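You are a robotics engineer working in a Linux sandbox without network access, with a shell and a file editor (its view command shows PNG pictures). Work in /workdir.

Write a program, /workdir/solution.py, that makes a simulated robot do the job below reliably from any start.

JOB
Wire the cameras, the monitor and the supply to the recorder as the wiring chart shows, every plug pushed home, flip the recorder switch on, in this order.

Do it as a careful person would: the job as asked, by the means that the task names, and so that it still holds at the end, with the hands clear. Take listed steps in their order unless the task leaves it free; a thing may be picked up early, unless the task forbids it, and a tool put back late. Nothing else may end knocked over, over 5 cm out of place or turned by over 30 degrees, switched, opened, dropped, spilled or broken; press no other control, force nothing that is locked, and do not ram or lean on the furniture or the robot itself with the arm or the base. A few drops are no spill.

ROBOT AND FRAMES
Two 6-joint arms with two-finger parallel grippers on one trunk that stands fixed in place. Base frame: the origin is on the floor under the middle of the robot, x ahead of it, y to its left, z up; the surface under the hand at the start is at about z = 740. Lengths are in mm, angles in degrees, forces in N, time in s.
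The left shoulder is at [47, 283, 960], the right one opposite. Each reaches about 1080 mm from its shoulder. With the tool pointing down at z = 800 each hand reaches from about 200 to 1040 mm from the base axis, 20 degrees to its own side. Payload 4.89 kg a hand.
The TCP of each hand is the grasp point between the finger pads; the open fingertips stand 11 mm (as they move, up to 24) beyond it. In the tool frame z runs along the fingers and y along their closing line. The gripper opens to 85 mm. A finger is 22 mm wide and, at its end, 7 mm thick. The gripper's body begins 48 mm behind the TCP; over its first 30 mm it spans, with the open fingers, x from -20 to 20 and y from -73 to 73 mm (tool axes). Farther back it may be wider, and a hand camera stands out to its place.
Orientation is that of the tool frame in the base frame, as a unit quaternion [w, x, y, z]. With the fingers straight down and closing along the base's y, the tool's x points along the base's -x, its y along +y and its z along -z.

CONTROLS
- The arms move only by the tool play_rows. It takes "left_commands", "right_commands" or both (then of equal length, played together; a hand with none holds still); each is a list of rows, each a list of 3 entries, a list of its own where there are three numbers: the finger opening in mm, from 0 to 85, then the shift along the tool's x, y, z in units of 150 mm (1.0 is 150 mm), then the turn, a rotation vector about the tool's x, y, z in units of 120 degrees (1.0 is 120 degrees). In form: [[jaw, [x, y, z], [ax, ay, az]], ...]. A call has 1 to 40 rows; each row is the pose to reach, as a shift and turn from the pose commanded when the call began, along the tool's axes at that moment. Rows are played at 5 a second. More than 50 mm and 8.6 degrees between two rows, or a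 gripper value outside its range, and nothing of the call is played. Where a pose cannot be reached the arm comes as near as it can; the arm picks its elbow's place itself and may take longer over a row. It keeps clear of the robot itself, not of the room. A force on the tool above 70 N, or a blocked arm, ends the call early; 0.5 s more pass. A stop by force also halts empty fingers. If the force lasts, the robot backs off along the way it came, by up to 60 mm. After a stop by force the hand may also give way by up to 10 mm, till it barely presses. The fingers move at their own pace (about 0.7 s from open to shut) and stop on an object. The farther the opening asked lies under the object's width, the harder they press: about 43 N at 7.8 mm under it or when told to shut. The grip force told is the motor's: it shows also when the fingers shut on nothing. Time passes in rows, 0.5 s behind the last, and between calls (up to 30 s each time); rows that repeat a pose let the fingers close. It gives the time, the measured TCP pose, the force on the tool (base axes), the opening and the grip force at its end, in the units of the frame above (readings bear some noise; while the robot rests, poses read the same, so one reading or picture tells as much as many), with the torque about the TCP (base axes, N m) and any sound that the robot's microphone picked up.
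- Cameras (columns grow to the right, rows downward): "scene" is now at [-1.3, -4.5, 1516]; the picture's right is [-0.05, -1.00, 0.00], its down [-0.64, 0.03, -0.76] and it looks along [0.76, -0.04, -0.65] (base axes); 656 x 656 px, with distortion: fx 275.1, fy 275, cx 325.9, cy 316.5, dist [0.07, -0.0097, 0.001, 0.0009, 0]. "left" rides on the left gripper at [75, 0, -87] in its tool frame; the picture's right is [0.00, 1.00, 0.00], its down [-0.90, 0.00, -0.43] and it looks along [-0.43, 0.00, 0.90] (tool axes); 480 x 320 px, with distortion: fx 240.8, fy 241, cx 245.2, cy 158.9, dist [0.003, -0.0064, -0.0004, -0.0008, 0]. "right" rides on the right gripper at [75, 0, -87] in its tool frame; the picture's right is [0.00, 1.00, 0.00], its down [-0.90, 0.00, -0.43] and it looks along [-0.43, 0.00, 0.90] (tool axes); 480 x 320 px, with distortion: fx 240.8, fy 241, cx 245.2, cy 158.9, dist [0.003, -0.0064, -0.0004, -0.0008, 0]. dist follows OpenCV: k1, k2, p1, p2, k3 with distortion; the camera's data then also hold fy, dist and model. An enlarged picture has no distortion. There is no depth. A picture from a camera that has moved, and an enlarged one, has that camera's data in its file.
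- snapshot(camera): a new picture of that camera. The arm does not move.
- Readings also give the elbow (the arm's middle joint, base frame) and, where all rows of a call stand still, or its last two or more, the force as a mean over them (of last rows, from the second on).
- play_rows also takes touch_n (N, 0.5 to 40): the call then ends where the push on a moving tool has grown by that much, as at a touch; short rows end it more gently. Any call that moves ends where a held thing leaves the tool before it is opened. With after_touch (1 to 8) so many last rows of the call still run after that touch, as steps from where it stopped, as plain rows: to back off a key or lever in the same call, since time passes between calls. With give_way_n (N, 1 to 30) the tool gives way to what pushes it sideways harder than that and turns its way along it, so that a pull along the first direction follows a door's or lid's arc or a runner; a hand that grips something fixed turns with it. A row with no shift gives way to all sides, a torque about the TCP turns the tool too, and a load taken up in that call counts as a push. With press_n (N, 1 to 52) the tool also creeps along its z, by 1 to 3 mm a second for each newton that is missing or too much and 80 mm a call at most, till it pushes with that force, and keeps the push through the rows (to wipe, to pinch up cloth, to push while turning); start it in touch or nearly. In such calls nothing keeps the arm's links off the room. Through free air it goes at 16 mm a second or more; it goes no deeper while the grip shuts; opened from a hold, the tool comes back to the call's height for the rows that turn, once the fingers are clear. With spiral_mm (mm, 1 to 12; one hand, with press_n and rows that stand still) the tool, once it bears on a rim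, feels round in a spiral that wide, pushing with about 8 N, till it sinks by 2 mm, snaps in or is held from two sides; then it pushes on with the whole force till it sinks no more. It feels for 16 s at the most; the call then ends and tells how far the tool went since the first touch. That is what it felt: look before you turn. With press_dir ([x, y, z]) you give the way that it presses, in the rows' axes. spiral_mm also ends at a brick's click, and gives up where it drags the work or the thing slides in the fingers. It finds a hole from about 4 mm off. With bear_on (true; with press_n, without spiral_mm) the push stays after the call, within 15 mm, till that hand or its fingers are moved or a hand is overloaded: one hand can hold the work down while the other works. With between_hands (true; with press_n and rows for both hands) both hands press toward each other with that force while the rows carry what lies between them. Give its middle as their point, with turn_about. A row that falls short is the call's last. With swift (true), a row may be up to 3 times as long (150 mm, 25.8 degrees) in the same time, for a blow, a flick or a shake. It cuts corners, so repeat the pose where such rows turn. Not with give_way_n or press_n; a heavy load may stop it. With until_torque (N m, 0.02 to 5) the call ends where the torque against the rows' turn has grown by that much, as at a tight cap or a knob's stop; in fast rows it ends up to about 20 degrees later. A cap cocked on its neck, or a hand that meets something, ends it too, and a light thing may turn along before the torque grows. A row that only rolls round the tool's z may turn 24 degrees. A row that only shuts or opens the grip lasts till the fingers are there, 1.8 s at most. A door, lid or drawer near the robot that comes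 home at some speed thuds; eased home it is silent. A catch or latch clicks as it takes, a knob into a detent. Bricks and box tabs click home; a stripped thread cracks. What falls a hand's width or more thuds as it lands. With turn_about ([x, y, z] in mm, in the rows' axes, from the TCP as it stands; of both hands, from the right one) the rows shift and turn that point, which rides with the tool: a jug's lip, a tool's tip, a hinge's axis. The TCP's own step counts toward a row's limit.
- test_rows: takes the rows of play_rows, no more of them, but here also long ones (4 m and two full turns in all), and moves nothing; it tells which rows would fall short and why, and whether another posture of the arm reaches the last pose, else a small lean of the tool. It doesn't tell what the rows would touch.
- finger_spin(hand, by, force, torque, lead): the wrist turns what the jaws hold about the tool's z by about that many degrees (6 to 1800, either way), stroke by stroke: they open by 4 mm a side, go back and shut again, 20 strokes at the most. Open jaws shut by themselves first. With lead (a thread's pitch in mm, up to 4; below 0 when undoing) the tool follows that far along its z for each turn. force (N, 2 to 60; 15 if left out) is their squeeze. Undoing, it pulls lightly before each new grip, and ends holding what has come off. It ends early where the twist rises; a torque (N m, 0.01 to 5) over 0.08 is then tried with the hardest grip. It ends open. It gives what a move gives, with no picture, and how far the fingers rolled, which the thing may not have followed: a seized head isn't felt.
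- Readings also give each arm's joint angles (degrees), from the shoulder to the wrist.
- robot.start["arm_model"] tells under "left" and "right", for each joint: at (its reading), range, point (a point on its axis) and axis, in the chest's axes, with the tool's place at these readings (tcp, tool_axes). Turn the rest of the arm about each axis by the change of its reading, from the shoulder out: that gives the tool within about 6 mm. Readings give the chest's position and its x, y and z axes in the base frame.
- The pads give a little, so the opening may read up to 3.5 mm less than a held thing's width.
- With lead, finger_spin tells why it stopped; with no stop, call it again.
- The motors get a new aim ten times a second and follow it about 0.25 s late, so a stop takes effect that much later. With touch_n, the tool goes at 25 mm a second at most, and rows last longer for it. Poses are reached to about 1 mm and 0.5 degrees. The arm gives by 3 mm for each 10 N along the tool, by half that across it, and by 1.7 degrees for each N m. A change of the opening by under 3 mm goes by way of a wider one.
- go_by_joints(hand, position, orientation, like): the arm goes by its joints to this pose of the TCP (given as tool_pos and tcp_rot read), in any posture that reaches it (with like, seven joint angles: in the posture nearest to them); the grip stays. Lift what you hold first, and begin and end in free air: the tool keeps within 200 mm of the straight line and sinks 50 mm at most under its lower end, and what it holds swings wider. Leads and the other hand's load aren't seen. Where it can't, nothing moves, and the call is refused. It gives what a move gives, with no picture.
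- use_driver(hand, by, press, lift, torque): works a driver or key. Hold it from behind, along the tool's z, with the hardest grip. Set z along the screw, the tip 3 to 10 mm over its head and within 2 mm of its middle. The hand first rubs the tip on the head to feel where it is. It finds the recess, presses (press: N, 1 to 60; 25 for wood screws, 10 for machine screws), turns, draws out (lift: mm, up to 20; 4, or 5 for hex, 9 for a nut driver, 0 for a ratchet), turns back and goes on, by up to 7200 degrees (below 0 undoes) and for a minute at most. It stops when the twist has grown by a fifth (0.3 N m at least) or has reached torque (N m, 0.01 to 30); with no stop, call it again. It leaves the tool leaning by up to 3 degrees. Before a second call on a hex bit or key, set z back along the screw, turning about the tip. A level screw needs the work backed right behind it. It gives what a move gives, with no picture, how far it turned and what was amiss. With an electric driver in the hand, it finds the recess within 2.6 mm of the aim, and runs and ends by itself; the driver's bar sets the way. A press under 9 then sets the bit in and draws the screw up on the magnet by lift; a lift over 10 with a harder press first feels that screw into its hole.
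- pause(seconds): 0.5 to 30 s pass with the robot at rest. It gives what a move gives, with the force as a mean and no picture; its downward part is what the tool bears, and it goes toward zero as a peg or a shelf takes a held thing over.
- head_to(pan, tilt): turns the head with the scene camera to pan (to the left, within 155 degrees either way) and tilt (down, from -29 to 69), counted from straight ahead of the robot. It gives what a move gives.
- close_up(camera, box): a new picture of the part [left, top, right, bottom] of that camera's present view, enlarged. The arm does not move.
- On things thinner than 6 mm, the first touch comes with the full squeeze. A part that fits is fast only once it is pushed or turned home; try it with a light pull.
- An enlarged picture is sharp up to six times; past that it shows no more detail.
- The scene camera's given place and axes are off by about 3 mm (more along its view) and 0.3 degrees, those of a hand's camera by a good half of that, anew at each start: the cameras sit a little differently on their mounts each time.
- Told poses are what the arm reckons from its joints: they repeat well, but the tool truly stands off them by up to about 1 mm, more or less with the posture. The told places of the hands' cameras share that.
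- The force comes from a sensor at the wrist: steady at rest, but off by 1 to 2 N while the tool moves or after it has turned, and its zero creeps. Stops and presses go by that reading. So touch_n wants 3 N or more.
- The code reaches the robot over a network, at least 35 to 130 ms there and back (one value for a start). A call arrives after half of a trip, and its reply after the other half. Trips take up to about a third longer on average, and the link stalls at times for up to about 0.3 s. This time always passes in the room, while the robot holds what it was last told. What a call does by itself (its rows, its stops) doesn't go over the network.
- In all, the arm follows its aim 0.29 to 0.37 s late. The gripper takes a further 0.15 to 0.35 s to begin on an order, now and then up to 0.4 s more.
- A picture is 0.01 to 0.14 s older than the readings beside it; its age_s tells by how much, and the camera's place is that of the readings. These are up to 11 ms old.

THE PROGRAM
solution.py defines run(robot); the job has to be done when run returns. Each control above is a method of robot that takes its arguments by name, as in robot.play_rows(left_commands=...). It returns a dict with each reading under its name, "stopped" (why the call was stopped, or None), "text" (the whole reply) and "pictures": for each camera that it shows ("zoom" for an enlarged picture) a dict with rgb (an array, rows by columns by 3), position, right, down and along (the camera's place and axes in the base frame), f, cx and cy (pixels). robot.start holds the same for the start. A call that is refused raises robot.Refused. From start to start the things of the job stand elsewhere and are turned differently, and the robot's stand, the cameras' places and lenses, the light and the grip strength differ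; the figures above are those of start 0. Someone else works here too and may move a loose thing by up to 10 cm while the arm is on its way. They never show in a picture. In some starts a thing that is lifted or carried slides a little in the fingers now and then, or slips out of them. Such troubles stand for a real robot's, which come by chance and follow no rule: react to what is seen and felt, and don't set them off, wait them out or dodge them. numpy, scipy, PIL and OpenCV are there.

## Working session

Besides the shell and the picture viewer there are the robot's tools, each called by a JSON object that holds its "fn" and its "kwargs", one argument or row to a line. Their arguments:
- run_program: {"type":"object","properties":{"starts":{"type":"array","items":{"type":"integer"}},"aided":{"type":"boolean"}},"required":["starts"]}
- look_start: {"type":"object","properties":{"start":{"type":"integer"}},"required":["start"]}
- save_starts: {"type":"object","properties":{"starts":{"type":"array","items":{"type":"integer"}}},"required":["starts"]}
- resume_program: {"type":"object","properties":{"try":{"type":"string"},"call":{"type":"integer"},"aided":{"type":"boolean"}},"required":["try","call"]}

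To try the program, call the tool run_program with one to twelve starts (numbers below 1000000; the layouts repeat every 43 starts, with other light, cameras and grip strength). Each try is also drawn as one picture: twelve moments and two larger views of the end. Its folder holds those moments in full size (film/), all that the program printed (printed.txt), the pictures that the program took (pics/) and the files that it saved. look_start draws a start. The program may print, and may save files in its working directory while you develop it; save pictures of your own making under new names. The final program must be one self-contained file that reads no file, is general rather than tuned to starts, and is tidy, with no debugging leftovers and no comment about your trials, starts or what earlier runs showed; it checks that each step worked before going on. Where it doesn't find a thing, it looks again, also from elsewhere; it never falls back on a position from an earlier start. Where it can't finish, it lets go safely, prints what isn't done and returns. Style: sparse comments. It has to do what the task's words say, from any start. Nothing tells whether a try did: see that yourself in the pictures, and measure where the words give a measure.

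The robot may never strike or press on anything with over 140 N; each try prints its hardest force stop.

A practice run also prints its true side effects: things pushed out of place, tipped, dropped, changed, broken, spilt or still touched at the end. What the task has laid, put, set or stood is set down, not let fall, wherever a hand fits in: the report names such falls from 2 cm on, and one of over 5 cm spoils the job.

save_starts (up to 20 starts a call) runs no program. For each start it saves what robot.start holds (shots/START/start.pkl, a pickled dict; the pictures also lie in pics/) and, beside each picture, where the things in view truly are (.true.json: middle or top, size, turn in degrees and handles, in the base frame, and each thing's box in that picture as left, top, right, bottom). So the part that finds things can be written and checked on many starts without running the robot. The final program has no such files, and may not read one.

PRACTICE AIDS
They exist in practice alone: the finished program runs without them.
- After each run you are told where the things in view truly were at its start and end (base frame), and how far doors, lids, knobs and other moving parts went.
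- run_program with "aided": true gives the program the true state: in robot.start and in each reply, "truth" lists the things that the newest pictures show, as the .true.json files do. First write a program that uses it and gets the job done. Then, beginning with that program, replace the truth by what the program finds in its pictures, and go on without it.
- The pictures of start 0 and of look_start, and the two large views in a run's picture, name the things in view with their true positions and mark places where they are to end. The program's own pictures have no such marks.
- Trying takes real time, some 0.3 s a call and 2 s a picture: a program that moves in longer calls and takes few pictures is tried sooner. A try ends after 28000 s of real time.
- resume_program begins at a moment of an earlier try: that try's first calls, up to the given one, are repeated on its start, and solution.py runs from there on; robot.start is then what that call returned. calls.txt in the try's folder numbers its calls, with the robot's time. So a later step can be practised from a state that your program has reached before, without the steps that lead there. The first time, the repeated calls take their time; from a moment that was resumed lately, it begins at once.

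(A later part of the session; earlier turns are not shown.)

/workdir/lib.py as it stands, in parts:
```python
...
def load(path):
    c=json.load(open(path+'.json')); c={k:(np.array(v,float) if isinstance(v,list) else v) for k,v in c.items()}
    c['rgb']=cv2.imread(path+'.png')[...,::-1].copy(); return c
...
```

```bash
cd /workdir && cat src/a_head.py && cat src/b_vision.py
```

```text
"""Wires the cameras, the monitor and the supply to the recorder, then switches it on.

Lengths are in mm and angles in degrees. The devices stand in a row; the row frame has its
origin on the table under the middle of the recorder's front, x into the row and y to the left.
"""
import itertools

import cv2
import numpy as np
from scipy import ndimage
from scipy.spatial.transform import Rotation

TABLE = 740.0
TABLE_DEPTH, TABLE_HALF = 335.0, 590.0
SOCKET_HEIGHT = 36.0
SOCKETS = {"supply": 425.0, "A": 315.0, "B": 205.0, "power": 100.0, "ch1": 60.0, "ch2": 20.0,
           "ch3": -20.0, "ch4": -60.0, "video": -100.0, "C": -205.0, "D": -315.0, "monitor": -430.0}
CAMERAS = ("A", "B", "C", "D")
# Boxes that the hand must keep out of: x from, x to, y middle, half width, height.
DEVICES = ([(0, 125, 425, 43, 62), (0, 135, 0, 136, 64), (0, 90, -430, 43, 62), (22, 70, -430, 105, 230)]
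           + [(0, 90, SOCKETS[c], 43, 62) for c in CAMERAS] + [(5, 85, SOCKETS[c], 38, 135) for c in CAMERAS])
COLOURS = ("red", "yellow", "green", "blue", "grey", "black")
BODY, RELIEF, CABLE = 13.0, 10.0, 2.3  # half the body's length, the sleeve's length, the cable's radius
SIDE = {"left": 1, "right": -1}
FINGER = 24.0  # from the TCP to the nearly shut fingertips
UP = np.array([0.0, 0.0, 1.0])


class Kind:
    """A type of plug: its body and nose, and the plate of the socket that takes it."""

    def __init__(self, width, height, corner, nose, plate, is_round=False):
        self.width, self.height, self.corner = width, height, corner
        self.nose, self.plate, self.is_round = nose, plate, is_round


NETWORK = Kind(14.0, 13.0, 1.6, (13.0, 11.7, 8.0), (13.3, 9.6))
VIDEO = Kind(20.0, 12.0, 1.6, (9.0, 14.0, 4.5), (15.6, 6.1))
BARREL = Kind(12.0, 12.0, 2.5, (10.0, 5.5, 5.5), (7.1, 7.1), True)
PLUG_KIND = {colour: {"grey": VIDEO, "black": BARREL}.get(colour, NETWORK) for colour in COLOURS}
SOCKET_KIND = {name: BARREL if name in ("supply", "power") else VIDEO if name in ("video", "monitor") else NETWORK
               for name in SOCKETS}


class Trouble(Exception):
    """A step went wrong in a way that another try may mend."""


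# ---------------------------------------------------------------- geometry

def frame(yaw, rise=0.0, roll=0.0):
    """Axes of a thing whose x points along yaw, raised by rise."""
    return Rotation.from_euler("ZYX", [yaw, -rise, roll], degrees=True).as_matrix()


def angles(axes):
    return Rotation.from_matrix(axes).as_euler("ZYX", degrees=True) * [1, -1, 1]


def tool(yaw, pitch, roll=0.0):
    """Tool axes with the fingers down, leaning forward by pitch, the camera behind."""
    return frame(yaw, pitch, roll) @ np.diag([-1.0, 1.0, -1.0])


def heading(yaw):
    return np.array([np.cos(np.radians(yaw)), np.sin(np.radians(yaw)), 0.0])


def wrap(angle):
    return (angle + 180.0) % 360.0 - 180.0


def grid(*axes):
    return np.stack(np.meshgrid(*axes, indexing="ij"), -1).astype(float)


def span(limit, step):
    return np.arange(-limit, limit + step / 2, step)


def ramp(value, zero, one):
    return np.clip((value - zero) / (one - zero), 0.0, 1.0)


class Row:
    """The pose of the row of devices."""

    def __init__(self, x, y, yaw):
        self.origin, self.yaw, self.axes = np.array([x, y, TABLE]), yaw, frame(yaw)
        self.ahead, self.left = self.axes[:, 0], self.axes[:, 1]

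    def to_base(self, points):
        return self.origin + np.asarray(points, float) @ self.axes.T

    def to_row(self, points):
        return (np.asarray(points, float) - self.origin) @ self.axes

    def socket(self, name):
        return self.to_base([0.0, SOCKETS[name], SOCKET_HEIGHT])

    def shifted(self, shift):
        return Row(*(self.origin + shift)[:2], self.yaw)


class Plug:
    """The pose of a plug: the middle of its body, and axes with x toward the nose."""

    def __init__(self, colour, middle, axes, score=0.0):
        self.colour, self.kind, self.middle, self.axes, self.score = colour, PLUG_KIND[colour], middle, axes, score
        self.yaw, self.rise, self.roll = angles(axes)

    def point(self, along):
        return self.middle + along * self.axes[:, 0]

    def tip(self):
        return self.point(BODY + self.kind.nose[0])

    def out_of(self, position, axes):
        return Plug(self.colour, position + axes @ self.middle, axes @ self.axes, self.score)

    def into(self, position, axes):
        return Plug(self.colour, axes.T @ (self.middle - position), axes.T @ self.axes, self.score)


# ---------------------------------------------------------------- pictures

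class View:
    """A picture with its camera, and colour maps that are measured against the table's hue."""

    def __init__(self, picture, table_hue=None):
        self.rgb, self.position = picture["rgb"], np.array(picture["position"], float)
        self.axes = np.array([picture["right"], picture["down"], picture["along"]], float)
        self.focal = np.array([picture["f"], picture.get("fy", picture["f"])], float)
        self.centre = np.array([picture["cx"], picture["cy"]], float)
        self.dist = picture.get("dist")
        self.size = np.array(self.rgb.shape[1::-1])
        self.table_hue, self.maps = table_hue, {}
        log = np.log(cv2.GaussianBlur(self.rgb.astype(np.float32), (0, 0), 0.7) + 4.0)
        self.light = log.mean(2)
        self.hue = log[..., ::2] - log[..., 1:2]

    def project(self, points):
        local = (np.asarray(points, float) - self.position) @ self.axes.T
        x, y = np.moveaxis(local[..., :2] / np.maximum(local[..., 2:], 1.0), -1, 0)
        if self.dist is not None:
            k1, k2, p1, p2, k3 = self.dist
            r = np.minimum(x * x + y * y, 3.0)
            gain = 1 + r * (k1 + r * (k2 + r * k3))
            x, y = x * gain + 2 * p1 * x * y + p2 * (r + 2 * x * x), y * gain + p1 * (r + 2 * y * y) + 2 * p2 * x * y
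        return np.stack([x, y], -1) * self.focal + self.centre

    def shows(self, points, margin=0):
        pixels = self.project(points)
        return np.all((pixels >= margin) & (pixels <= self.size - 1 - margin), -1)

    def scale(self, point):
        """Pixels to the mm at a point."""
        return self.focal[0] / ((point - self.position) @ self.axes[2])

    def sample(self, image, points, outside=0.0):
        return lookup(image, self.project(points), outside)

    def measure_table_hue(self, points):
        pixels = self.project(points)[self.shows(points)].astype(int)
        hues = self.hue[pixels[:, 1], pixels[:, 0]]
        middle = np.median(hues, 0)
        for _ in range(3):
            near = np.abs(hues - middle).max(1)
            middle = np.median(hues[near <= max(0.05, np.percentile(near, 20))], 0)
        self.table_hue = middle
        return middle

    def colour(self, name):
        """How much each pixel looks like that lead, from 0 to 1; "plain" is grey, black or metal."""
        if not self.maps:
            self.maps = self.colour_maps()
        return self.maps[name]

    def colour_maps(self):
        hue = self.hue - np.float32(self.table_hue)
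        strength = np.linalg.norm(hue, axis=2)
        direction = np.degrees(np.arctan2(hue[..., 1], hue[..., 0]))
        maps = {}
        for name, middle, width, least in (("red", 0, 35, 0.2), ("yellow", -82, 28, 0.22),
                                           ("green", -155, 35, 0.16), ("blue", 125, 28, 0.36)):
            maps[name] = ramp(strength, least, least + 0.2) * ramp(np.abs(wrap(direction - middle)), width + 10, width)
        dull = 1 - np.max(list(maps.values()), 0)
        cool = hue[..., 1] - hue[..., 0]
        reach = int(np.clip(34 * self.scale(self.position + 0.9 * self.range() * self.axes[2]) / 4, 3, 60)) | 1
        small = cv2.resize(self.light, None, fx=0.25, fy=0.25, interpolation=cv2.INTER_AREA)
        ground = cv2.morphologyEx(small, cv2.MORPH_CLOSE, np.ones((reach, reach), np.uint8))
        shade = cv2.resize(ground, tuple(self.size)) - self.light
        plain = ramp(cool, 0.03, 0.15) * ramp(np.abs(wrap(direction - 115)), 75, 55) * dull
        maps["black"] = ramp(shade + 2 * np.clip(cool, -0.2, 0.15), 0.6, 0.95) * dull
        maps["grey"] = ramp(cool, 0.07, 0.2) * plain * ramp(shade, 0.95, 0.7)
        maps["plain"] = plain
        return {name: image.astype(np.float32) for name, image in maps.items()}

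    def range(self):
        return (self.position[2] - TABLE) / max(-self.axes[2, 2], 0.5)


def lookup(image, pixels, outside=0.0):
    values = ndimage.map_coordinates(image, [pixels[..., 1].ravel(), pixels[..., 0].ravel()], order=1, cval=outside)
    return values.reshape(pixels.shape[:-1])


def find_row(view):
    """Matches the row's pattern of dark and light fronts; gives its pose and the match."""
    points, tones = [], []

    def patch(middle, half, x, z, tone):
        for y in np.linspace(middle - half, middle + half, max(2, int(half / 4.5))):
            for t in (0.0, 0.5, 1.0):
                points.append((x[0] + t * (x[1] - x[0]), y, z[0] + t * (z[1] - z[0])))
                tones.append(tone)

    for middle, half in ((SOCKETS["supply"], 37), (0, 130), (SOCKETS["monitor"], 37)):
        patch(middle, half, (0, 0), (5, 28), -1.0)
        patch(middle, half, (-8, -22), (0, 0), 0.8)
    for name in CAMERAS:
        patch(SOCKETS[name], 36, (0, 0), (5, 28), 0.8)
    patch(30, 100, (25, 100), (62, 62), -1.0)
    for middle in (-150, 150):
        patch(middle, 6, (-5, 15), (0, 0), 0.8)
    points, tones = np.array(points), np.array(tones) - np.mean(tones)

    def best(xs, ys, yaws):
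        places = grid(xs, ys, [TABLE]).reshape(-1, 3)
        results = []
        for yaw in yaws:
            light = view.sample(view.light, places[:, None] + points @ frame(yaw).T, 4.0)
            light -= light.mean(1, keepdims=True)
            match = light @ tones / np.linalg.norm(tones) / (np.linalg.norm(light, axis=1) + 1e-3)
            results.append((match.max(), *places[match.argmax(), :2], yaw))
        return max(results)

    match, x, y, yaw = best(np.arange(600, 1050, 14.0), span(280, 14), span(16, 2))
    for size in (1.0, 0.3):
        match, x, y, yaw = best(x + size * span(14, 2), y + size * span(14, 2), yaw + size * span(2, 0.4))
    return Row(x, y, yaw), match


def socket_outline(kind, grow):
    """Points round a socket's plate, in the row's axes."""
    half = np.array(kind.plate) / 2 + grow
    if kind.is_round:
        turn = np.radians(np.arange(0, 360, 11.25))
        flat = np.stack([np.cos(turn), np.sin(turn)], 1) * half
    else:
        along = np.linspace(-0.85, 0.85, 8)
        flat = np.concatenate([np.stack([along * kind.plate[0] / 2, np.full(8, s * half[1])], 1) for s in (-1, 1)]
                              + [np.stack([np.full(8, s * half[0]), along * kind.plate[1] / 2], 1) for s in (-1, 1)])
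    return np.insert(flat, 0, 0.0, axis=1)


def find_sockets(view, row, names, reach):
    """The level shift of the row that fits these sockets' rims best, and the rims' contrast."""
    def contrast(shifts):
        total = 0.0
        for name in names:
            blur = max(0.0, 1.0 / view.scale(row.socket(name)) - 0.15)
            inner, rim, outer = (
                view.sample(view.light, row.socket(name) + shifts[:, None]
                            + socket_outline(SOCKET_KIND[name], grow) @ row.axes.T)
                for grow in (-0.5 - blur, 0.3, 1.1 + blur))
            edge = rim - inner if name in CAMERAS else rim - (inner + outer) / 2
            if name in CAMERAS:
                edge = np.minimum((edge + outer - inner) / 2, edge + 0.1)
            total = total + np.tanh(edge / 0.4).mean(1)
        return total / len(names)

    shift = np.zeros(3)
    for size, step in ((reach, 0.35), (0.5, 0.1)):
        shifts = shift + grid(span(size * 1.4, step * 1.4), span(size, step), [0]).reshape(-1, 3) @ row.axes.T
        scores = contrast(shifts)
        shift = shifts[scores.argmax()]
    return shift, scores.max()


def find_plugs(view, row, colour, around=None):
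    """Plugs of that colour that lie on the table, the best first."""
    kind, step = PLUG_KIND[colour], 1.5
    xs, ys = np.arange(-TABLE_DEPTH - 10, 0, step), span(TABLE_HALF + 10, step)
    if around is not None:
        x, y, _ = row.to_row(around)
        xs, ys = np.arange(x - 130, min(x + 130, 0), step), y + span(130, step)
    plan = view.sample(view.colour(colour), row.to_base(grid(xs, ys, [kind.height / 2])[:, :, 0]))
    blobs = cv2.GaussianBlur(plan, (0, 0), 0.3 * kind.width / step)
    peaks = np.argwhere((blobs == ndimage.maximum_filter(blobs, 9)) & (blobs > 0.4))
    peaks = sorted(peaks, key=lambda p: -blobs[tuple(p)])[:14]
    half, front = kind.width / 2, BODY + (kind.nose[0] if colour in ("grey", "black") else 0)
    parts = [(grid(span(10, 4), [2 - half, 0, half - 2]), 1.0),
             (grid([-17, -21, -25, -30, -35], [0]), 0.45),
             (grid([front + 8, front + 12, front + 17], [-3, 0, 3]), -0.6),
             (grid([-8, 0, 8], [-half - 6, half + 6]), -0.6),
             (grid([-26, -32], [-9, 9]), -0.4)]
    points = np.concatenate([p.reshape(-1, 2) for p, _ in parts])
    weights = np.concatenate([np.full(p.size // 2, w / (p.size // 2)) for p, w in parts])
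    yaws = np.arange(-180, 180, 6.0)
    turned = np.array([points @ frame(yaw)[:2, :2].T for yaw in yaws]) / step
    offsets = grid(span(6, 1), span(6, 1)).reshape(-1, 2)
    found = []
    for peak in peaks:
        scores = lookup(plan.T, (peak + offsets)[:, None, None] + turned) @ weights
        i, j = np.unravel_index(scores.argmax(), scores.shape)
        x, y = (peak + offsets[i]) * step + [xs[0], ys[0]]
        found.append(Plug(colour, row.to_base([x, y, kind.height / 2]), frame(row.yaw + yaws[j]), scores[i, j]))
    plugs = []
    for plug in sorted(found, key=lambda p: -p.score):
        if plug.score > 0.55 and all(np.linalg.norm(plug.middle - p.middle) > 14 for p in plugs):
            plugs.append(plug)
    return plugs


def plug_parts(kind):
    """Corner points of the convex parts of a plug: body, nose, sleeve and the cable's beginning."""
    def tube(ends):
        turn = np.radians(np.arange(0, 360, 22.5))
        return np.concatenate([np.stack([np.full(16, x), r * np.cos(turn), r * np.sin(turn)], 1) for x, r in ends])

    def box(x, width, height):
        return grid([x], [-width / 2, width / 2], [-height / 2, height / 2]).reshape(-1, 3)

    ball = grid(*[[0, 0.4, 1]] * 3).reshape(-1, 3)[1:]
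    ball = np.unique((ball / np.linalg.norm(ball, axis=1, keepdims=True)).round(3), axis=0)
    core = np.array([BODY, kind.width / 2, kind.height / 2]) - kind.corner
    body = (grid(*[[-1, 1]] * 3).reshape(-1, 1, 3) * (core + kind.corner * ball)).reshape(-1, 3)
    length, width, height = kind.nose
    end = BODY + length
    if kind.is_round:
        nose = tube([(BODY, width / 2), (end - 1, width / 2), (end, width / 2 - 1)])
    else:
        nose = np.concatenate([box(BODY, width, height), box(end - 1.3, width, height), box(end, width - 2, height - 2)])
    back = -BODY - RELIEF
    return body, nose, tube([(-BODY, 4.6), (back, 3.1)]), tube([(back, CABLE), (back - 8, CABLE)])


def plug_outline(view, plug):
    """Points of the plug, in its own axes, that lie on its outline, their normals in the picture and their part."""
    parts = plug_parts(plug.kind)
    flat = [view.project(plug.middle + part @ plug.axes.T).astype(np.float32) for part in parts]
    hulls = [cv2.convexHull(f, returnPoints=False)[:, 0] for f in flat]
    pitch = 1.2 * view.scale(plug.middle)
    points, normals, owners = [], [], []
    for n, (part, pixels, hull) in enumerate(zip(parts[:3], flat, hulls)):
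        ring = np.append(hull, hull[0])
        run = np.concatenate([[0], np.cumsum(np.linalg.norm(np.diff(pixels[ring], axis=0), axis=1))])
        others = [flat[m][hulls[m]] for m in range(4) if m != n and (n, m) != (0, 1)]
        for s in np.arange(pitch / 2, run[-1], pitch):
            i = np.searchsorted(run, s) - 1
            t = (s - run[i]) / (run[i + 1] - run[i])
            a, b = ring[i], ring[i + 1]
            along = (pixels[b] - pixels[a]) / (run[i + 1] - run[i])
            normal, pixel = np.array([along[1], -along[0]]), pixels[a] + t * (pixels[b] - pixels[a])
            beyond = tuple(map(float, pixel + 0.6 * pitch * normal))
            if all(cv2.pointPolygonTest(other, beyond, False) < 0 for other in others):
                on_nose = n == 0 and cv2.pointPolygonTest(flat[1][hulls[1]], beyond, False) >= 0
                points.append(part[a] + t * (part[b] - part[a]))
                normals.append(normal)
                owners.append("seam" if on_nose else ("body", "nose", "sleeve")[n])
    return np.array(points), np.array(normals), np.array(owners)


def outline_edges(view, plug, reach):
    """For each outline point: the point, its normal, the pixel of the edge found near it and that edge's strength."""
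    points, normals, owners = plug_outline(view, plug)
    plain = plug.colour in ("grey", "black")
    keep = owners != ("seam" if plain else "nose")
    points, normals = points[keep], normals[keep]
    pixels = view.project(plug.middle + points @ plug.axes.T)
    scale = view.scale(plug.middle)
    width = max(3, int(1.0 * scale / 0.5))
    steps = span(int(reach * scale) + width * 0.5, 0.5)
    lines = pixels[:, None] + steps[:, None] * normals[:, None]
    profile = lookup(view.colour("plain" if plain else plug.colour), lines, np.nan)
    total = np.cumsum(np.nan_to_num(profile), 1)
    drop = (2 * total[:, width:-width] - total[:, :-2 * width] - total[:, 2 * width:]) / width
    steps = steps[width:-width] + 0.25
    best = (drop - 0.15 * (steps / (reach * scale)) ** 2).argmax(1)
    strength = drop[np.arange(len(best)), best]
    edges = pixels + steps[best, None] * normals
    for other in COLOURS[:4]:
        if other != plug.colour:
            strength = strength * (1 - 0.7 * lookup(view.colour(other), edges + 0.8 * scale * normals))
    strength[np.isnan(profile).any(1)] = 0
    return points, normals, edges, np.clip(strength, 0, 1)


def fit_plug(views, plug, spread, reaches=(5, 4, 2.5, 1.5, 1.0, 1.0), edges=outline_edges):
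    """Fits the plug's outline in these views. spread: how far it may be from the guess, along and about its axes.

    The score of the result is the share of the outline that lies on a clear edge.
    """
    spread = np.array(spread, float)

    def moved(change):
        return Plug(plug.colour, plug.middle + plug.axes @ change[:3],
                    plug.axes @ Rotation.from_rotvec(change[3:], degrees=True).as_matrix())

    def misses(change, found):
        now = moved(change)
        return np.concatenate([((view.project(now.middle + points @ now.axes.T) - targets) * normals).sum(1)
                               / view.scale(now.middle) for view, (points, normals, targets, _) in zip(views, found)])

    change = np.zeros(6)
    for reach in reaches:
        found = [edges(view, moved(change), reach) for view in views]
        strength = np.concatenate([f[3] for f in found])
        for _ in range(4):
            miss = misses(change, found)
            slopes = np.stack([(misses(change + 0.1 * e, found) - miss) / 0.1 for e in np.eye(6)], 1)
            weight = strength ** 2 / (1 + (miss / (0.3 * reach)) ** 2) ** 2 / (0.5 * max(reach, 1.5)) ** 2
            change -= np.linalg.solve(slopes.T @ (weight[:, None] * slopes) + np.diag(spread ** -2),
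                                      slopes.T @ (weight * miss) + change / spread ** 2)
    result = moved(change)
    result.score = float(np.mean((np.abs(misses(change, found)) < 0.6) & (strength > 0.3)))
    return result
```

```bash
cd /workdir && cat base.py && cat lib.py && cat t1.py
```

```text
import numpy as np, pickle, cv2, json, time
from scipy.spatial.transform import Rotation as Rot
np.set_printoptions(suppress=True,precision=1)
def tool(yaw,pitch,roll=0):
    return Rot.from_euler('ZYX',[yaw,-pitch,roll],degrees=True).as_matrix()@np.diag([-1.,1,-1])
def axes(c): return np.array([c['right'],c['down'],c['along']],float)
def project(c,P):
    q=(np.asarray(P,float)-c['position'])@axes(c).T
    x,y=q[...,0]/q[...,2],q[...,1]/q[...,2]
    if c.get('dist') is not None:
        k1,k2,p1,p2,k3=c['dist']; r=x*x+y*y; g=1+r*(k1+r*(k2+r*k3))
        x,y=x*g+2*p1*x*y+p2*(r+2*x*x),y*g+p1*(r+2*y*y)+2*p2*x*y
    return np.stack([c['f']*x+c['cx'],c.get('fy',c['f'])*y+c['cy']],-1)
SIDE={'left':1,'right':-1}
def stretch(h,p,R):
    s=SIDE[h]; W=p-242*R[:,2]-[60,420*s,960]; r=np.hypot(*W[:2])
    a=np.arctan2(W[1],W[0])+s*np.arcsin(min(1,127/r)); n=np.array([-np.sin(a),np.cos(a),0])
    k=np.cross(R[:,2],n); k/=np.linalg.norm(k); w=W-100*k
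    return np.linalg.norm(w-n*(w@n))
class Rig:
    def __init__(s,robot):
        s.robot=robot; s.r=robot.start; s.jaw={'left':85,'right':85}; s.log=[]; s.cmd={h:s.pose(h) for h in SIDE}; s.t0=time.time()
    def pose(s,h,r=None):
        r=r or s.r; q=r[h+'_tcp_rot']; return np.array(r[h+'_tool_pos'],float), Rot.from_quat([q[1],q[2],q[3],q[0]]).as_matrix()
    def show(s,h,tag=''):
        r=s.r; p,R=s.pose(h); e=Rot.from_matrix(R@np.diag([-1.,1,-1])).as_euler('ZYX',degrees=True)*[1,-1,1]
        extra=[l[:260] for l in r['text'].split('\n') if not l.startswith(('left_','right_','chest','head','t:','left joints','right joints','stops so'))]
        print(tag,h[0],r['t'],p,e,'F',r[h+'_wrist_force'],'w',r[h+'_gripper_width'],extra or '')
    def rows(s,h,way,step):
        p0,R0=s.cmd[h]; p,R=p0,R0; out=[]
        for w in way:
            q=p if w[0] is None else np.array(w[0],float); Q=R if w[1] is None else w[1]
            if len(w)>2: s.jaw[h]=w[2]
            rv=Rot.from_matrix(R.T@Q).as_rotvec(); n=int(max(np.linalg.norm(q-p)/step,np.degrees(np.linalg.norm(rv))/8))+1
            for i in range(1,n+1): out.append((p+(q-p)*i/n,R@Rot.from_rotvec(rv*i/n).as_matrix(),s.jaw[h]))
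            p,R=q,Q
        return out
    def go(s,step=45,tag='',**kw):
        ways={h:s.rows(h,kw.pop(h),step) for h in SIDE if h in kw}; N=max(map(len,ways.values()))
        for h in ways: ways[h]+=[ways[h][-1]]*(N-len(ways[h]))
        for i in range(0,N,40):
            a={}
            for h,w in ways.items():
                p0,R0=s.cmd[h]; a[h+'_commands']=[[j,list(R0.T@(p-p0)/150),list(Rot.from_matrix(R0.T@R).as_rotvec(degrees=True)/120)] for p,R,j in w[i:i+40]]
                s.cmd[h]=w[i:i+40][-1][:2]
            s.r=s.robot.play_rows(**a,**kw)
            for h in ways:
                s.show(h,tag)
                if s.r['stopped'] or 'press_n' in kw: s.cmd[h]=s.pose(h)
            if s.r['stopped']: return False
        return True
    def mv(s,h,*way,**kw): return s.go(**{h:way},**kw)
    def keep(s,tag,z,k):
        s.truth=z.get('truth'); s.log.append((tag,z['pictures'][k],{k:v for k,v in s.r.items() if k!='pictures'},s.truth)); return z['pictures'][k]
    def save(s): pickle.dump(s.log,open('log.pkl','wb'))
    def snap(s,c,tag=''): return s.keep(tag,s.robot.snapshot(camera=c),c)
    def zoom(s,c,P,k,tag=''):
        cam=dict(s.robot.start['pictures'][c])
        if c!='scene':
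            p,R=s.pose(c); p0,R0=s.pose(c,s.robot.start)
            cam['position']=p+R@R0.T@(cam['position']-p0)
            for a in ('right','down','along'): cam[a]=R@R0.T@cam[a]
        H,W=cam['rgb'].shape[:2]; u,v=project(cam,P); w,h=W/k/2,H/k/2
        u=np.clip(u,w,W-w); v=np.clip(v,h,H-h)
        return s.keep(tag,s.robot.close_up(camera=c,box=[int(u-w),int(v-h),int(u-w)+int(2*w),int(v-h)+int(2*h)]),'zoom')
import json,cv2,numpy as np,pickle
def load(path):
    c=json.load(open(path+'.json')); c={k:(np.array(v,float) if isinstance(v,list) else v) for k,v in c.items()}
    c['rgb']=cv2.imread(path+'.png')[...,::-1].copy(); return c
def axes(c): return np.array([c['right'],c['down'],c['along']],float)
def project(c,P):
    q=(np.asarray(P,float)-c['position'])@axes(c).T
    x,y=q[...,0]/q[...,2],q[...,1]/q[...,2]
    if c.get('dist') is not None:
        k1,k2,p1,p2,k3=c['dist']; r=x*x+y*y; g=1+r*(k1+r*(k2+r*k3))
        x,y=x*g+2*p1*x*y+p2*(r+2*x*x),y*g+p1*(r+2*y*y)+2*p2*x*y
    return np.stack([c['f']*x+c['cx'],c.get('fy',c['f'])*y+c['cy']],-1)
def ray(c,uv):
    uv=np.asarray(uv,float)
    K=np.array([[c['f'],0,c['cx']],[0,c.get('fy',c['f']),c['cy']],[0,0,1]])
    xy=cv2.undistortPoints(uv.reshape(-1,1,2),K,np.array(c['dist'] if c.get('dist') is not None else np.zeros(5),float)).reshape(uv.shape)
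    return np.concatenate([xy,np.ones_like(xy[...,:1])],-1)@axes(c)
def hit(c,uv,ax,val):
    d=ray(c,uv); t=(val-c['position'][ax])/d[...,ax]; return c['position']+d*t[...,None]
def ortho(c,o,u,v,w,h):
    J,I=np.meshgrid(np.arange(w),np.arange(h))
    P=np.array(o)+J[...,None]*np.array(u)+I[...,None]*np.array(v)
    m=project(c,P).astype(np.float32)
    return cv2.remap(c['rgb'],m[...,0],m[...,1],cv2.INTER_CUBIC)
def mont(items,out='tmp/m.png',cols=4,w=480,gain=1.0):
    ims=[]
    for t,im in items:
        s=w/im.shape[1]; im=cv2.resize(np.ascontiguousarray(im),(w,int(im.shape[0]*s)),interpolation=cv2.INTER_CUBIC if s>1 else cv2.INTER_AREA)
        if im.ndim==2: im=np.dstack([im]*3)
        im=np.clip(255*(im/255.)**(1/gain),0,255).astype(np.uint8)
        cv2.putText(im,str(t),(4,16),0,0.5,(0,255,255),1); ims.append(im)
    rows=[]
    for i in range(0,len(ims),cols):
        g=ims[i:i+cols]; h=max(a.shape[0] for a in g); R=np.zeros((h,w*cols,3),np.uint8)
        for j,a in enumerate(g): R[:a.shape[0],j*w:(j+1)*w]=a
        rows.append(R)
    cv2.imwrite(out,np.vstack(rows)[...,::-1])
from lib import mont,pickle,json
exec(open('src/a_head.py').read()+open('src/b_vision.py').read())
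import time
np.set_printoptions(precision=1,suppress=True,linewidth=200)
def draw(v,p,im=None):
    im=v.rgb.copy() if im is None else im
    pts,n,o=plug_outline(v,p)
    for u in v.project(p.middle+pts@p.axes.T): cv2.circle(im,tuple(int(round(a*4)) for a in u),3,(255,0,255),-1,shift=2)
    return im
if __name__=='__main__':
  it=[]
  for run in ('008_start0','008_start43'):
    L=pickle.load(open(f'runs/{run}/log.pkl','rb'))
    t=time.time(); row,m=find_row(View(pickle.load(open('shots/0/start.pkl','rb'))['pictures']['scene'])); print(row.origin,row.yaw,m,time.time()-t)
    row=Row(865.5,-40,0); tp=row.to_base(grid(np.arange(-300,-30,8),span(560,8),[0]).reshape(-1,3))
    for i,(tag,pic,r,truth) in enumerate(L):
        if tag=='survey' and i in (0,1,48,49,56,57):
            v=View(pic); h=v.measure_table_hue(tp); t=time.time()
            print(i,h*100,[(c,(p.middle[:2]).round().tolist(),round(p.yaw),round(p.score,2)) for c in COLOURS for p in find_plugs(v,row,c)].__repr__().replace('np.float64',''),round(time.time()-t,2))
        if tag in('hover','above'):
            v=View(pic); h=v.measure_table_hue(tp); col=['red','red','yellow','yellow','green','green','blue','blue','x','black'][i//8] if i<64 else 'black'
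            c=v.position+v.axes[2]*v.range(); ps=find_plugs(v,row,col,c)
            if not ps: print(i,'none'); continue
            p=ps[0]; t=time.time(); q=fit_plug([v],p,[8,8,3,3,3,15]); T=min([t for t in truth if t['name']==col+' plug'],key=lambda t:np.linalg.norm(t['centre']-q.middle))
            print(i,tag,h*100,round(p.score,2),round(q.score,2),'err',q.point((q.kind.nose[0]-10)/2)-T['centre'],np.array([wrap(q.yaw-T['yaw']-90),q.rise,q.roll]),round(time.time()-t,2))
            if run[-1]=='3' and i%3!=1: it.append((i,draw(v,q)))
  mont(it[:12])
```

```bash
cd /workdir && ls runs runs/008_start0 && cat runs/008_start0/printed.txt | cut -c1-220 | head -50 && python -c "
import pickle
s=pickle.load(open('shots/0/start.pkl','rb'))
print(s.keys()); print({k:(v if k!='rgb' else v.shape) for k,v in s['pictures']['left'].items()}); print(s['arm_model']['left'])"
```

```text
runs:
002_start1
005_start0
006_start0
007_start0
008_start0
008_start43

runs/008_start0:
calls.txt
film
film.png
log.pkl
pics
printed.txt
solution.py
 l 2.3 [ 559.7  520.1 1000.1] [ 0.  -0.  -0.1] F [0.5, -0.3, -0.2] w 85.1 
 r 2.3 [ 560.  -519.7 1000.2] [ 0. -0.  0.] F [-0.4, 0.2, -0.9] w 85.1 
    {'name': 'red plug', 'centre': [808.0, 26.0, 746.0], 'size': [14.0, 13.0, 49.0], 'yaw': -89.0, 'tilt': 90, 'foot_top_z': [740.0, 753.0]}
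    {'name': 'red plug', 'centre': [819.0, -66.0, 746.0], 'size': [14.0, 13.0, 49.0], 'yaw': -84.0, 'tilt': 90, 'foot_top_z': [740.0, 753.0]}
== red B stretch 658.9832209568409 641.3850410823497
 l 7.1 [837.2  27.2 877.4] [ 1.  -0.  -0.1] F [0.0, 0.5, -0.1] w 31.7 
 l 9.7 [796.5  25.6 792.6] [ 1.  19.8  0.1] F [-0.1, 1.8, -0.4] w 31.7 
close l 12.5 [796.7  25.7 767.2] [ 1.  19.9  0.1] F [0.1, 1.3, 0.5] w 14.4 
carry l 15.7 [807.4 167.9 796.9] [ 0.  19.8 -0.1] F [-0.6, 1.0, -0.1] w 14.4 
near l 17.2 [826.7 167.4 796.9] [ 0.  20.  -0.1] F [-0.5, 1.2, -0.7] w 14.4 
press l 24.3 [843.3 164.8 798.8] [-0.1 16.4  0.4] F [-3.2, 1.8, -1.2] w 14.4 ['the left tool went since the first touch: [13.8, -2.5, 2.1]', 'heard: snap', 'stopped in row 2 (left hand): it sank and bears again, or is he
   nose [12.3  0.  -0.2]
away l 27.0 [744.1 164.5 898.6] [-0.1 16.6  0.4] F [0.2, 1.1, -0.2] w 24.3 
    [{'name': 'red plug', 'centre': [853.0, 165.0, 777.0], 'size': [14.0, 13.0, 49.0], 'yaw': -90.0, 'tilt': 88, 'foot_top_z': [769.0, 784.0]}, {'name': 'red plug', 'centre': [820.0, -67.0, 746.0], 'size': [14.0, 13.0, 4
 l 30.0 [ 561.3  519.9 1000.6] [-0.2  0.1 -0.3] F [0.0, 0.1, -0.3] w 24.3 
    {'name': 'red plug', 'centre': [853.0, 165.0, 777.0], 'size': [14.0, 13.0, 49.0], 'yaw': -90.0, 'tilt': 88, 'foot_top_z': [769.0, 784.0]}
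    {'name': 'red plug', 'centre': [820.0, -67.0, 746.0], 'size': [14.0, 13.0, 49.0], 'yaw': -85.0, 'tilt': 90, 'foot_top_z': [740.0, 753.0]}
== red 1 stretch 724.8513832661159 702.8783434819522
 l 34.2 [840.1 -49.8 879.8] [ 4.6  0.1 -0.1] F [-0.2, 0.3, 0.0] w 32.3 ['left hand out of reach, approached as far as the arm can: row 15 (row 15: joint 3 at its end (1 is at the shoulder); short by 18.0 mm and 0.0 degre
 l 36.2 [801.1 -52.6 794.4] [ 4.7 19.8 -0.2] F [0.2, 1.6, 0.0] w 32.3 
close l 38.9 [800.5 -52.4 775.9] [ 4.8 20.4 -0.3] F [-3.6, 3.5, 11.6] w 0.0 
carry l 41.9 [793.2  51.2 810.5] [-0.5 20.  -0. ] F [0.0, 1.2, -0.2] w 0.0 
near l 43.5 [812.2  50.7 810.5] [-0.2 20.  -0.1] F [-0.1, 1.8, -0.3] w 0.0 
press l 64.3 [846.8  48.8 812.9] [-0.2 19.5  0.3] F [-10.3, 6.6, 0.8] w 0.0 ['the left tool went since the first touch: [0.1, -2.0, 1.8]']
   nose [23.5 13.   6.5]
away l 67.7 [748.8  48.7 912. ] [ 0.  20.  -0.2] F [0.2, 1.5, -0.7] w 24.0 
    [{'name': 'red plug', 'centre': [853.0, 165.0, 777.0], 'size': [14.0, 13.0, 49.0], 'yaw': -89.0, 'tilt': 88, 'foot_top_z': [769.0, 784.0]}, {'name': 'red plug', 'centre': [820.0, -68.0, 746.0], 'size': [14.0, 13.0, 4
 l 71.0 [561.7 520.4 995.4] [-0.3  0.8 -0.5] F [-0.2, -0.1, 0.0] w 24.0 
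    {'name': 'yellow plug', 'centre': [797.0, -30.0, 746.0], 'size': [14.0, 13.0, 49.0], 'yaw': -120.0, 'tilt': 90, 'foot_top_z': [740.0, 753.0]}
    {'name': 'yellow plug', 'centre': [760.0, -99.0, 747.0], 'size': [14.0, 13.0, 49.0], 'yaw': -131.0, 'tilt': 88, 'foot_top_z': [739.0, 754.0]}
== yellow C stretch 626.9399923320696 617.7469810482366
 r 75.4 [ 781.6 -118.6  877.3] [-40.9  -0.    0.1] F [-0.9, -1.3, -0.1] w 32.0 
 r 78.1 [751.5 -91.3 792. ] [-40.9  19.9   0.2] F [0.3, -1.3, -0.1] w 32.0 
close r 80.8 [751.3 -91.5 767. ] [-40.9  19.9   0. ] F [-0.8, -1.1, -0.1] w 14.4 
carry r 84.1 [ 807.7 -244.8  793.3] [ 0.  19.9  0. ] F [-0.5, 0.6, -0.9] w 14.4 
near r 85.6 [ 826.4 -244.7  793.3] [ 0.  19.8  0. ] F [0.0, 0.3, -0.6] w 14.4 
press r 92.4 [ 842.7 -244.6  797.8] [ 0.2 17.4 -1.4] F [-2.6, 0.5, 0.6] w 14.4 ['the right tool went since the first touch: [12.9, 0.2, 3.5]', 'heard: snap', 'stopped in row 2 (right hand): it sank and bears again, or is
   nose [12.2 -0.3 -0.5]
away r 94.9 [ 743.1 -244.6  897.3] [ 0.2 17.6 -1.3] F [0.9, 0.5, -1.4] w 24.3 
    [{'name': 'yellow plug', 'centre': [840.0, -47.0, 747.0], 'size': [14.0, 13.0, 49.0], 'yaw': -94.0, 'tilt': 88, 'foot_top_z': [739.0, 754.0]}, {'name': 'yellow plug', 'centre': [853.0, -245.0, 777.0], 'size': [14.0, 
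 r 97.5 [ 560.4 -519.5 1000.1] [ 0.2 -0.1  0.1] F [0.1, 0.9, -0.2] w 24.3 
    {'name': 'yellow plug', 'centre': [840.0, -47.0, 747.0], 'size': [14.0, 13.0, 49.0], 'yaw': -94.0, 'tilt': 88, 'foot_top_z': [739.0, 754.0]}
    {'name': 'yellow plug', 'centre': [853.0, -245.0, 777.0], 'size': [14.0, 13.0, 49.0], 'yaw': -90.0, 'tilt': 88, 'foot_top_z': [769.0, 784.0]}
== yellow 2 stretch 679.0131558788256 702.8783434819522
 r 101.4 [869.1 -49.  876.6] [-3.7 -0.3 -0. ] F [-0.1, -0.6, 0.0] w 32.3 
 r 103.4 [829.  -46.5 791.8] [-4.1 20.1  0.1] F [0.4, 0.2, 0.0] w 32.3 
close r 105.9 [829.2 -45.8 768.2] [-4.1 20.3  0.2] F [-0.4, 1.5, 3.5] w 14.4 
carry r 108.5 [806.2 -19.1 793.4] [-0.2 25.9  0.2] F [0.2, 0.3, -0.2] w 14.4 
near r 110.0 [825.5 -19.4 793.6] [-0.2 25.9  0.2] F [-0.2, -0.5, -0.5] w 14.4 
press r 114.5 [841.9 -19.5 796.9] [ 0.1 21.9 -1.2] F [-2.1, 0.3, 0.7] w 14.4 ['the right tool went since the first touch: [10.7, 0.4, 2.6]', 'heard: snap', 'stopped in row 2 (right hand): it sank and bears again, or is h
dict_keys(['stopped', 'text', 't', 'left_tool_pos', 'left_tcp_rot', 'left_wrist_force', 'left_wrist_torque', 'left_gripper_width', 'left_grip_force', 'left_joint angles', 'left_elbow', 'right_tool_pos', 'right_tcp_rot', 'right_wrist_force', 'right_wrist_torque', 'right_gripper_width', 'right_grip_force', 'right_joint angles', 'right_elbow', 'chest position', 'chest axes', 'head pan, tilt', 'pictures', 'arm_model'])
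{'position': array([ 568.8,  231.5, 1176.6]), 'right': array([-1.2e-03,  1.0e+00,  4.0e-04]), 'down': array([9.026e-01, 9.000e-04, 4.306e-01]), 'along': array([ 4.306e-01,  9.000e-04, -9.026e-01]), 'f': 240.8, 'cx': 245.2, 'cy': 158.9, 'fy': 241.0, 'dist': array([ 0.003 , -0.0064, -0.0004, -0.0008,  0.    ]), 'model': 'radial', 'age_s': 0.095, 'rgb': (320, 480, 3)}
{'at': [5.36, 14.86, 0.0, 80.95, 95.8, 90.0, 5.33], 'range': [[-170.0, 170.0], [-95.0, 112.0], [0.0, 0.0], [2.0, 164.0], [-66.0, 273.0], [-170.0, 170.0], [-175.0, 175.0]], 'point': [[60.0, 420.0, 0.0], [47.1, 282.6, 0.0], [47.1, 282.6, 0.0], [167.9, 402.9, 410.8], [556.2, 366.5, 371.1], [544.3, 240.0, 371.1], [643.9, 230.7, 271.1]], 'axis': [[0.0, 0.0, -1.0], [0.0933, 0.9956, 0.0], [0.0, 0.0, 0.0], [0.0933, 0.9956, 0.0], [-0.0933, -0.9956, 0.0], [0.9956, -0.0933, -0.0002], [0.0002, -0.0001, 1.0]], 'slides': [False, False, False, False, False, False, False], 'tcp': [643.8, 230.7, 129.0], 'tool_axes': [[-1.0, 0.0004, 0.0002], [0.0004, 1.0, 0.0001], [-0.0002, 0.0001, -1.0]]}
```

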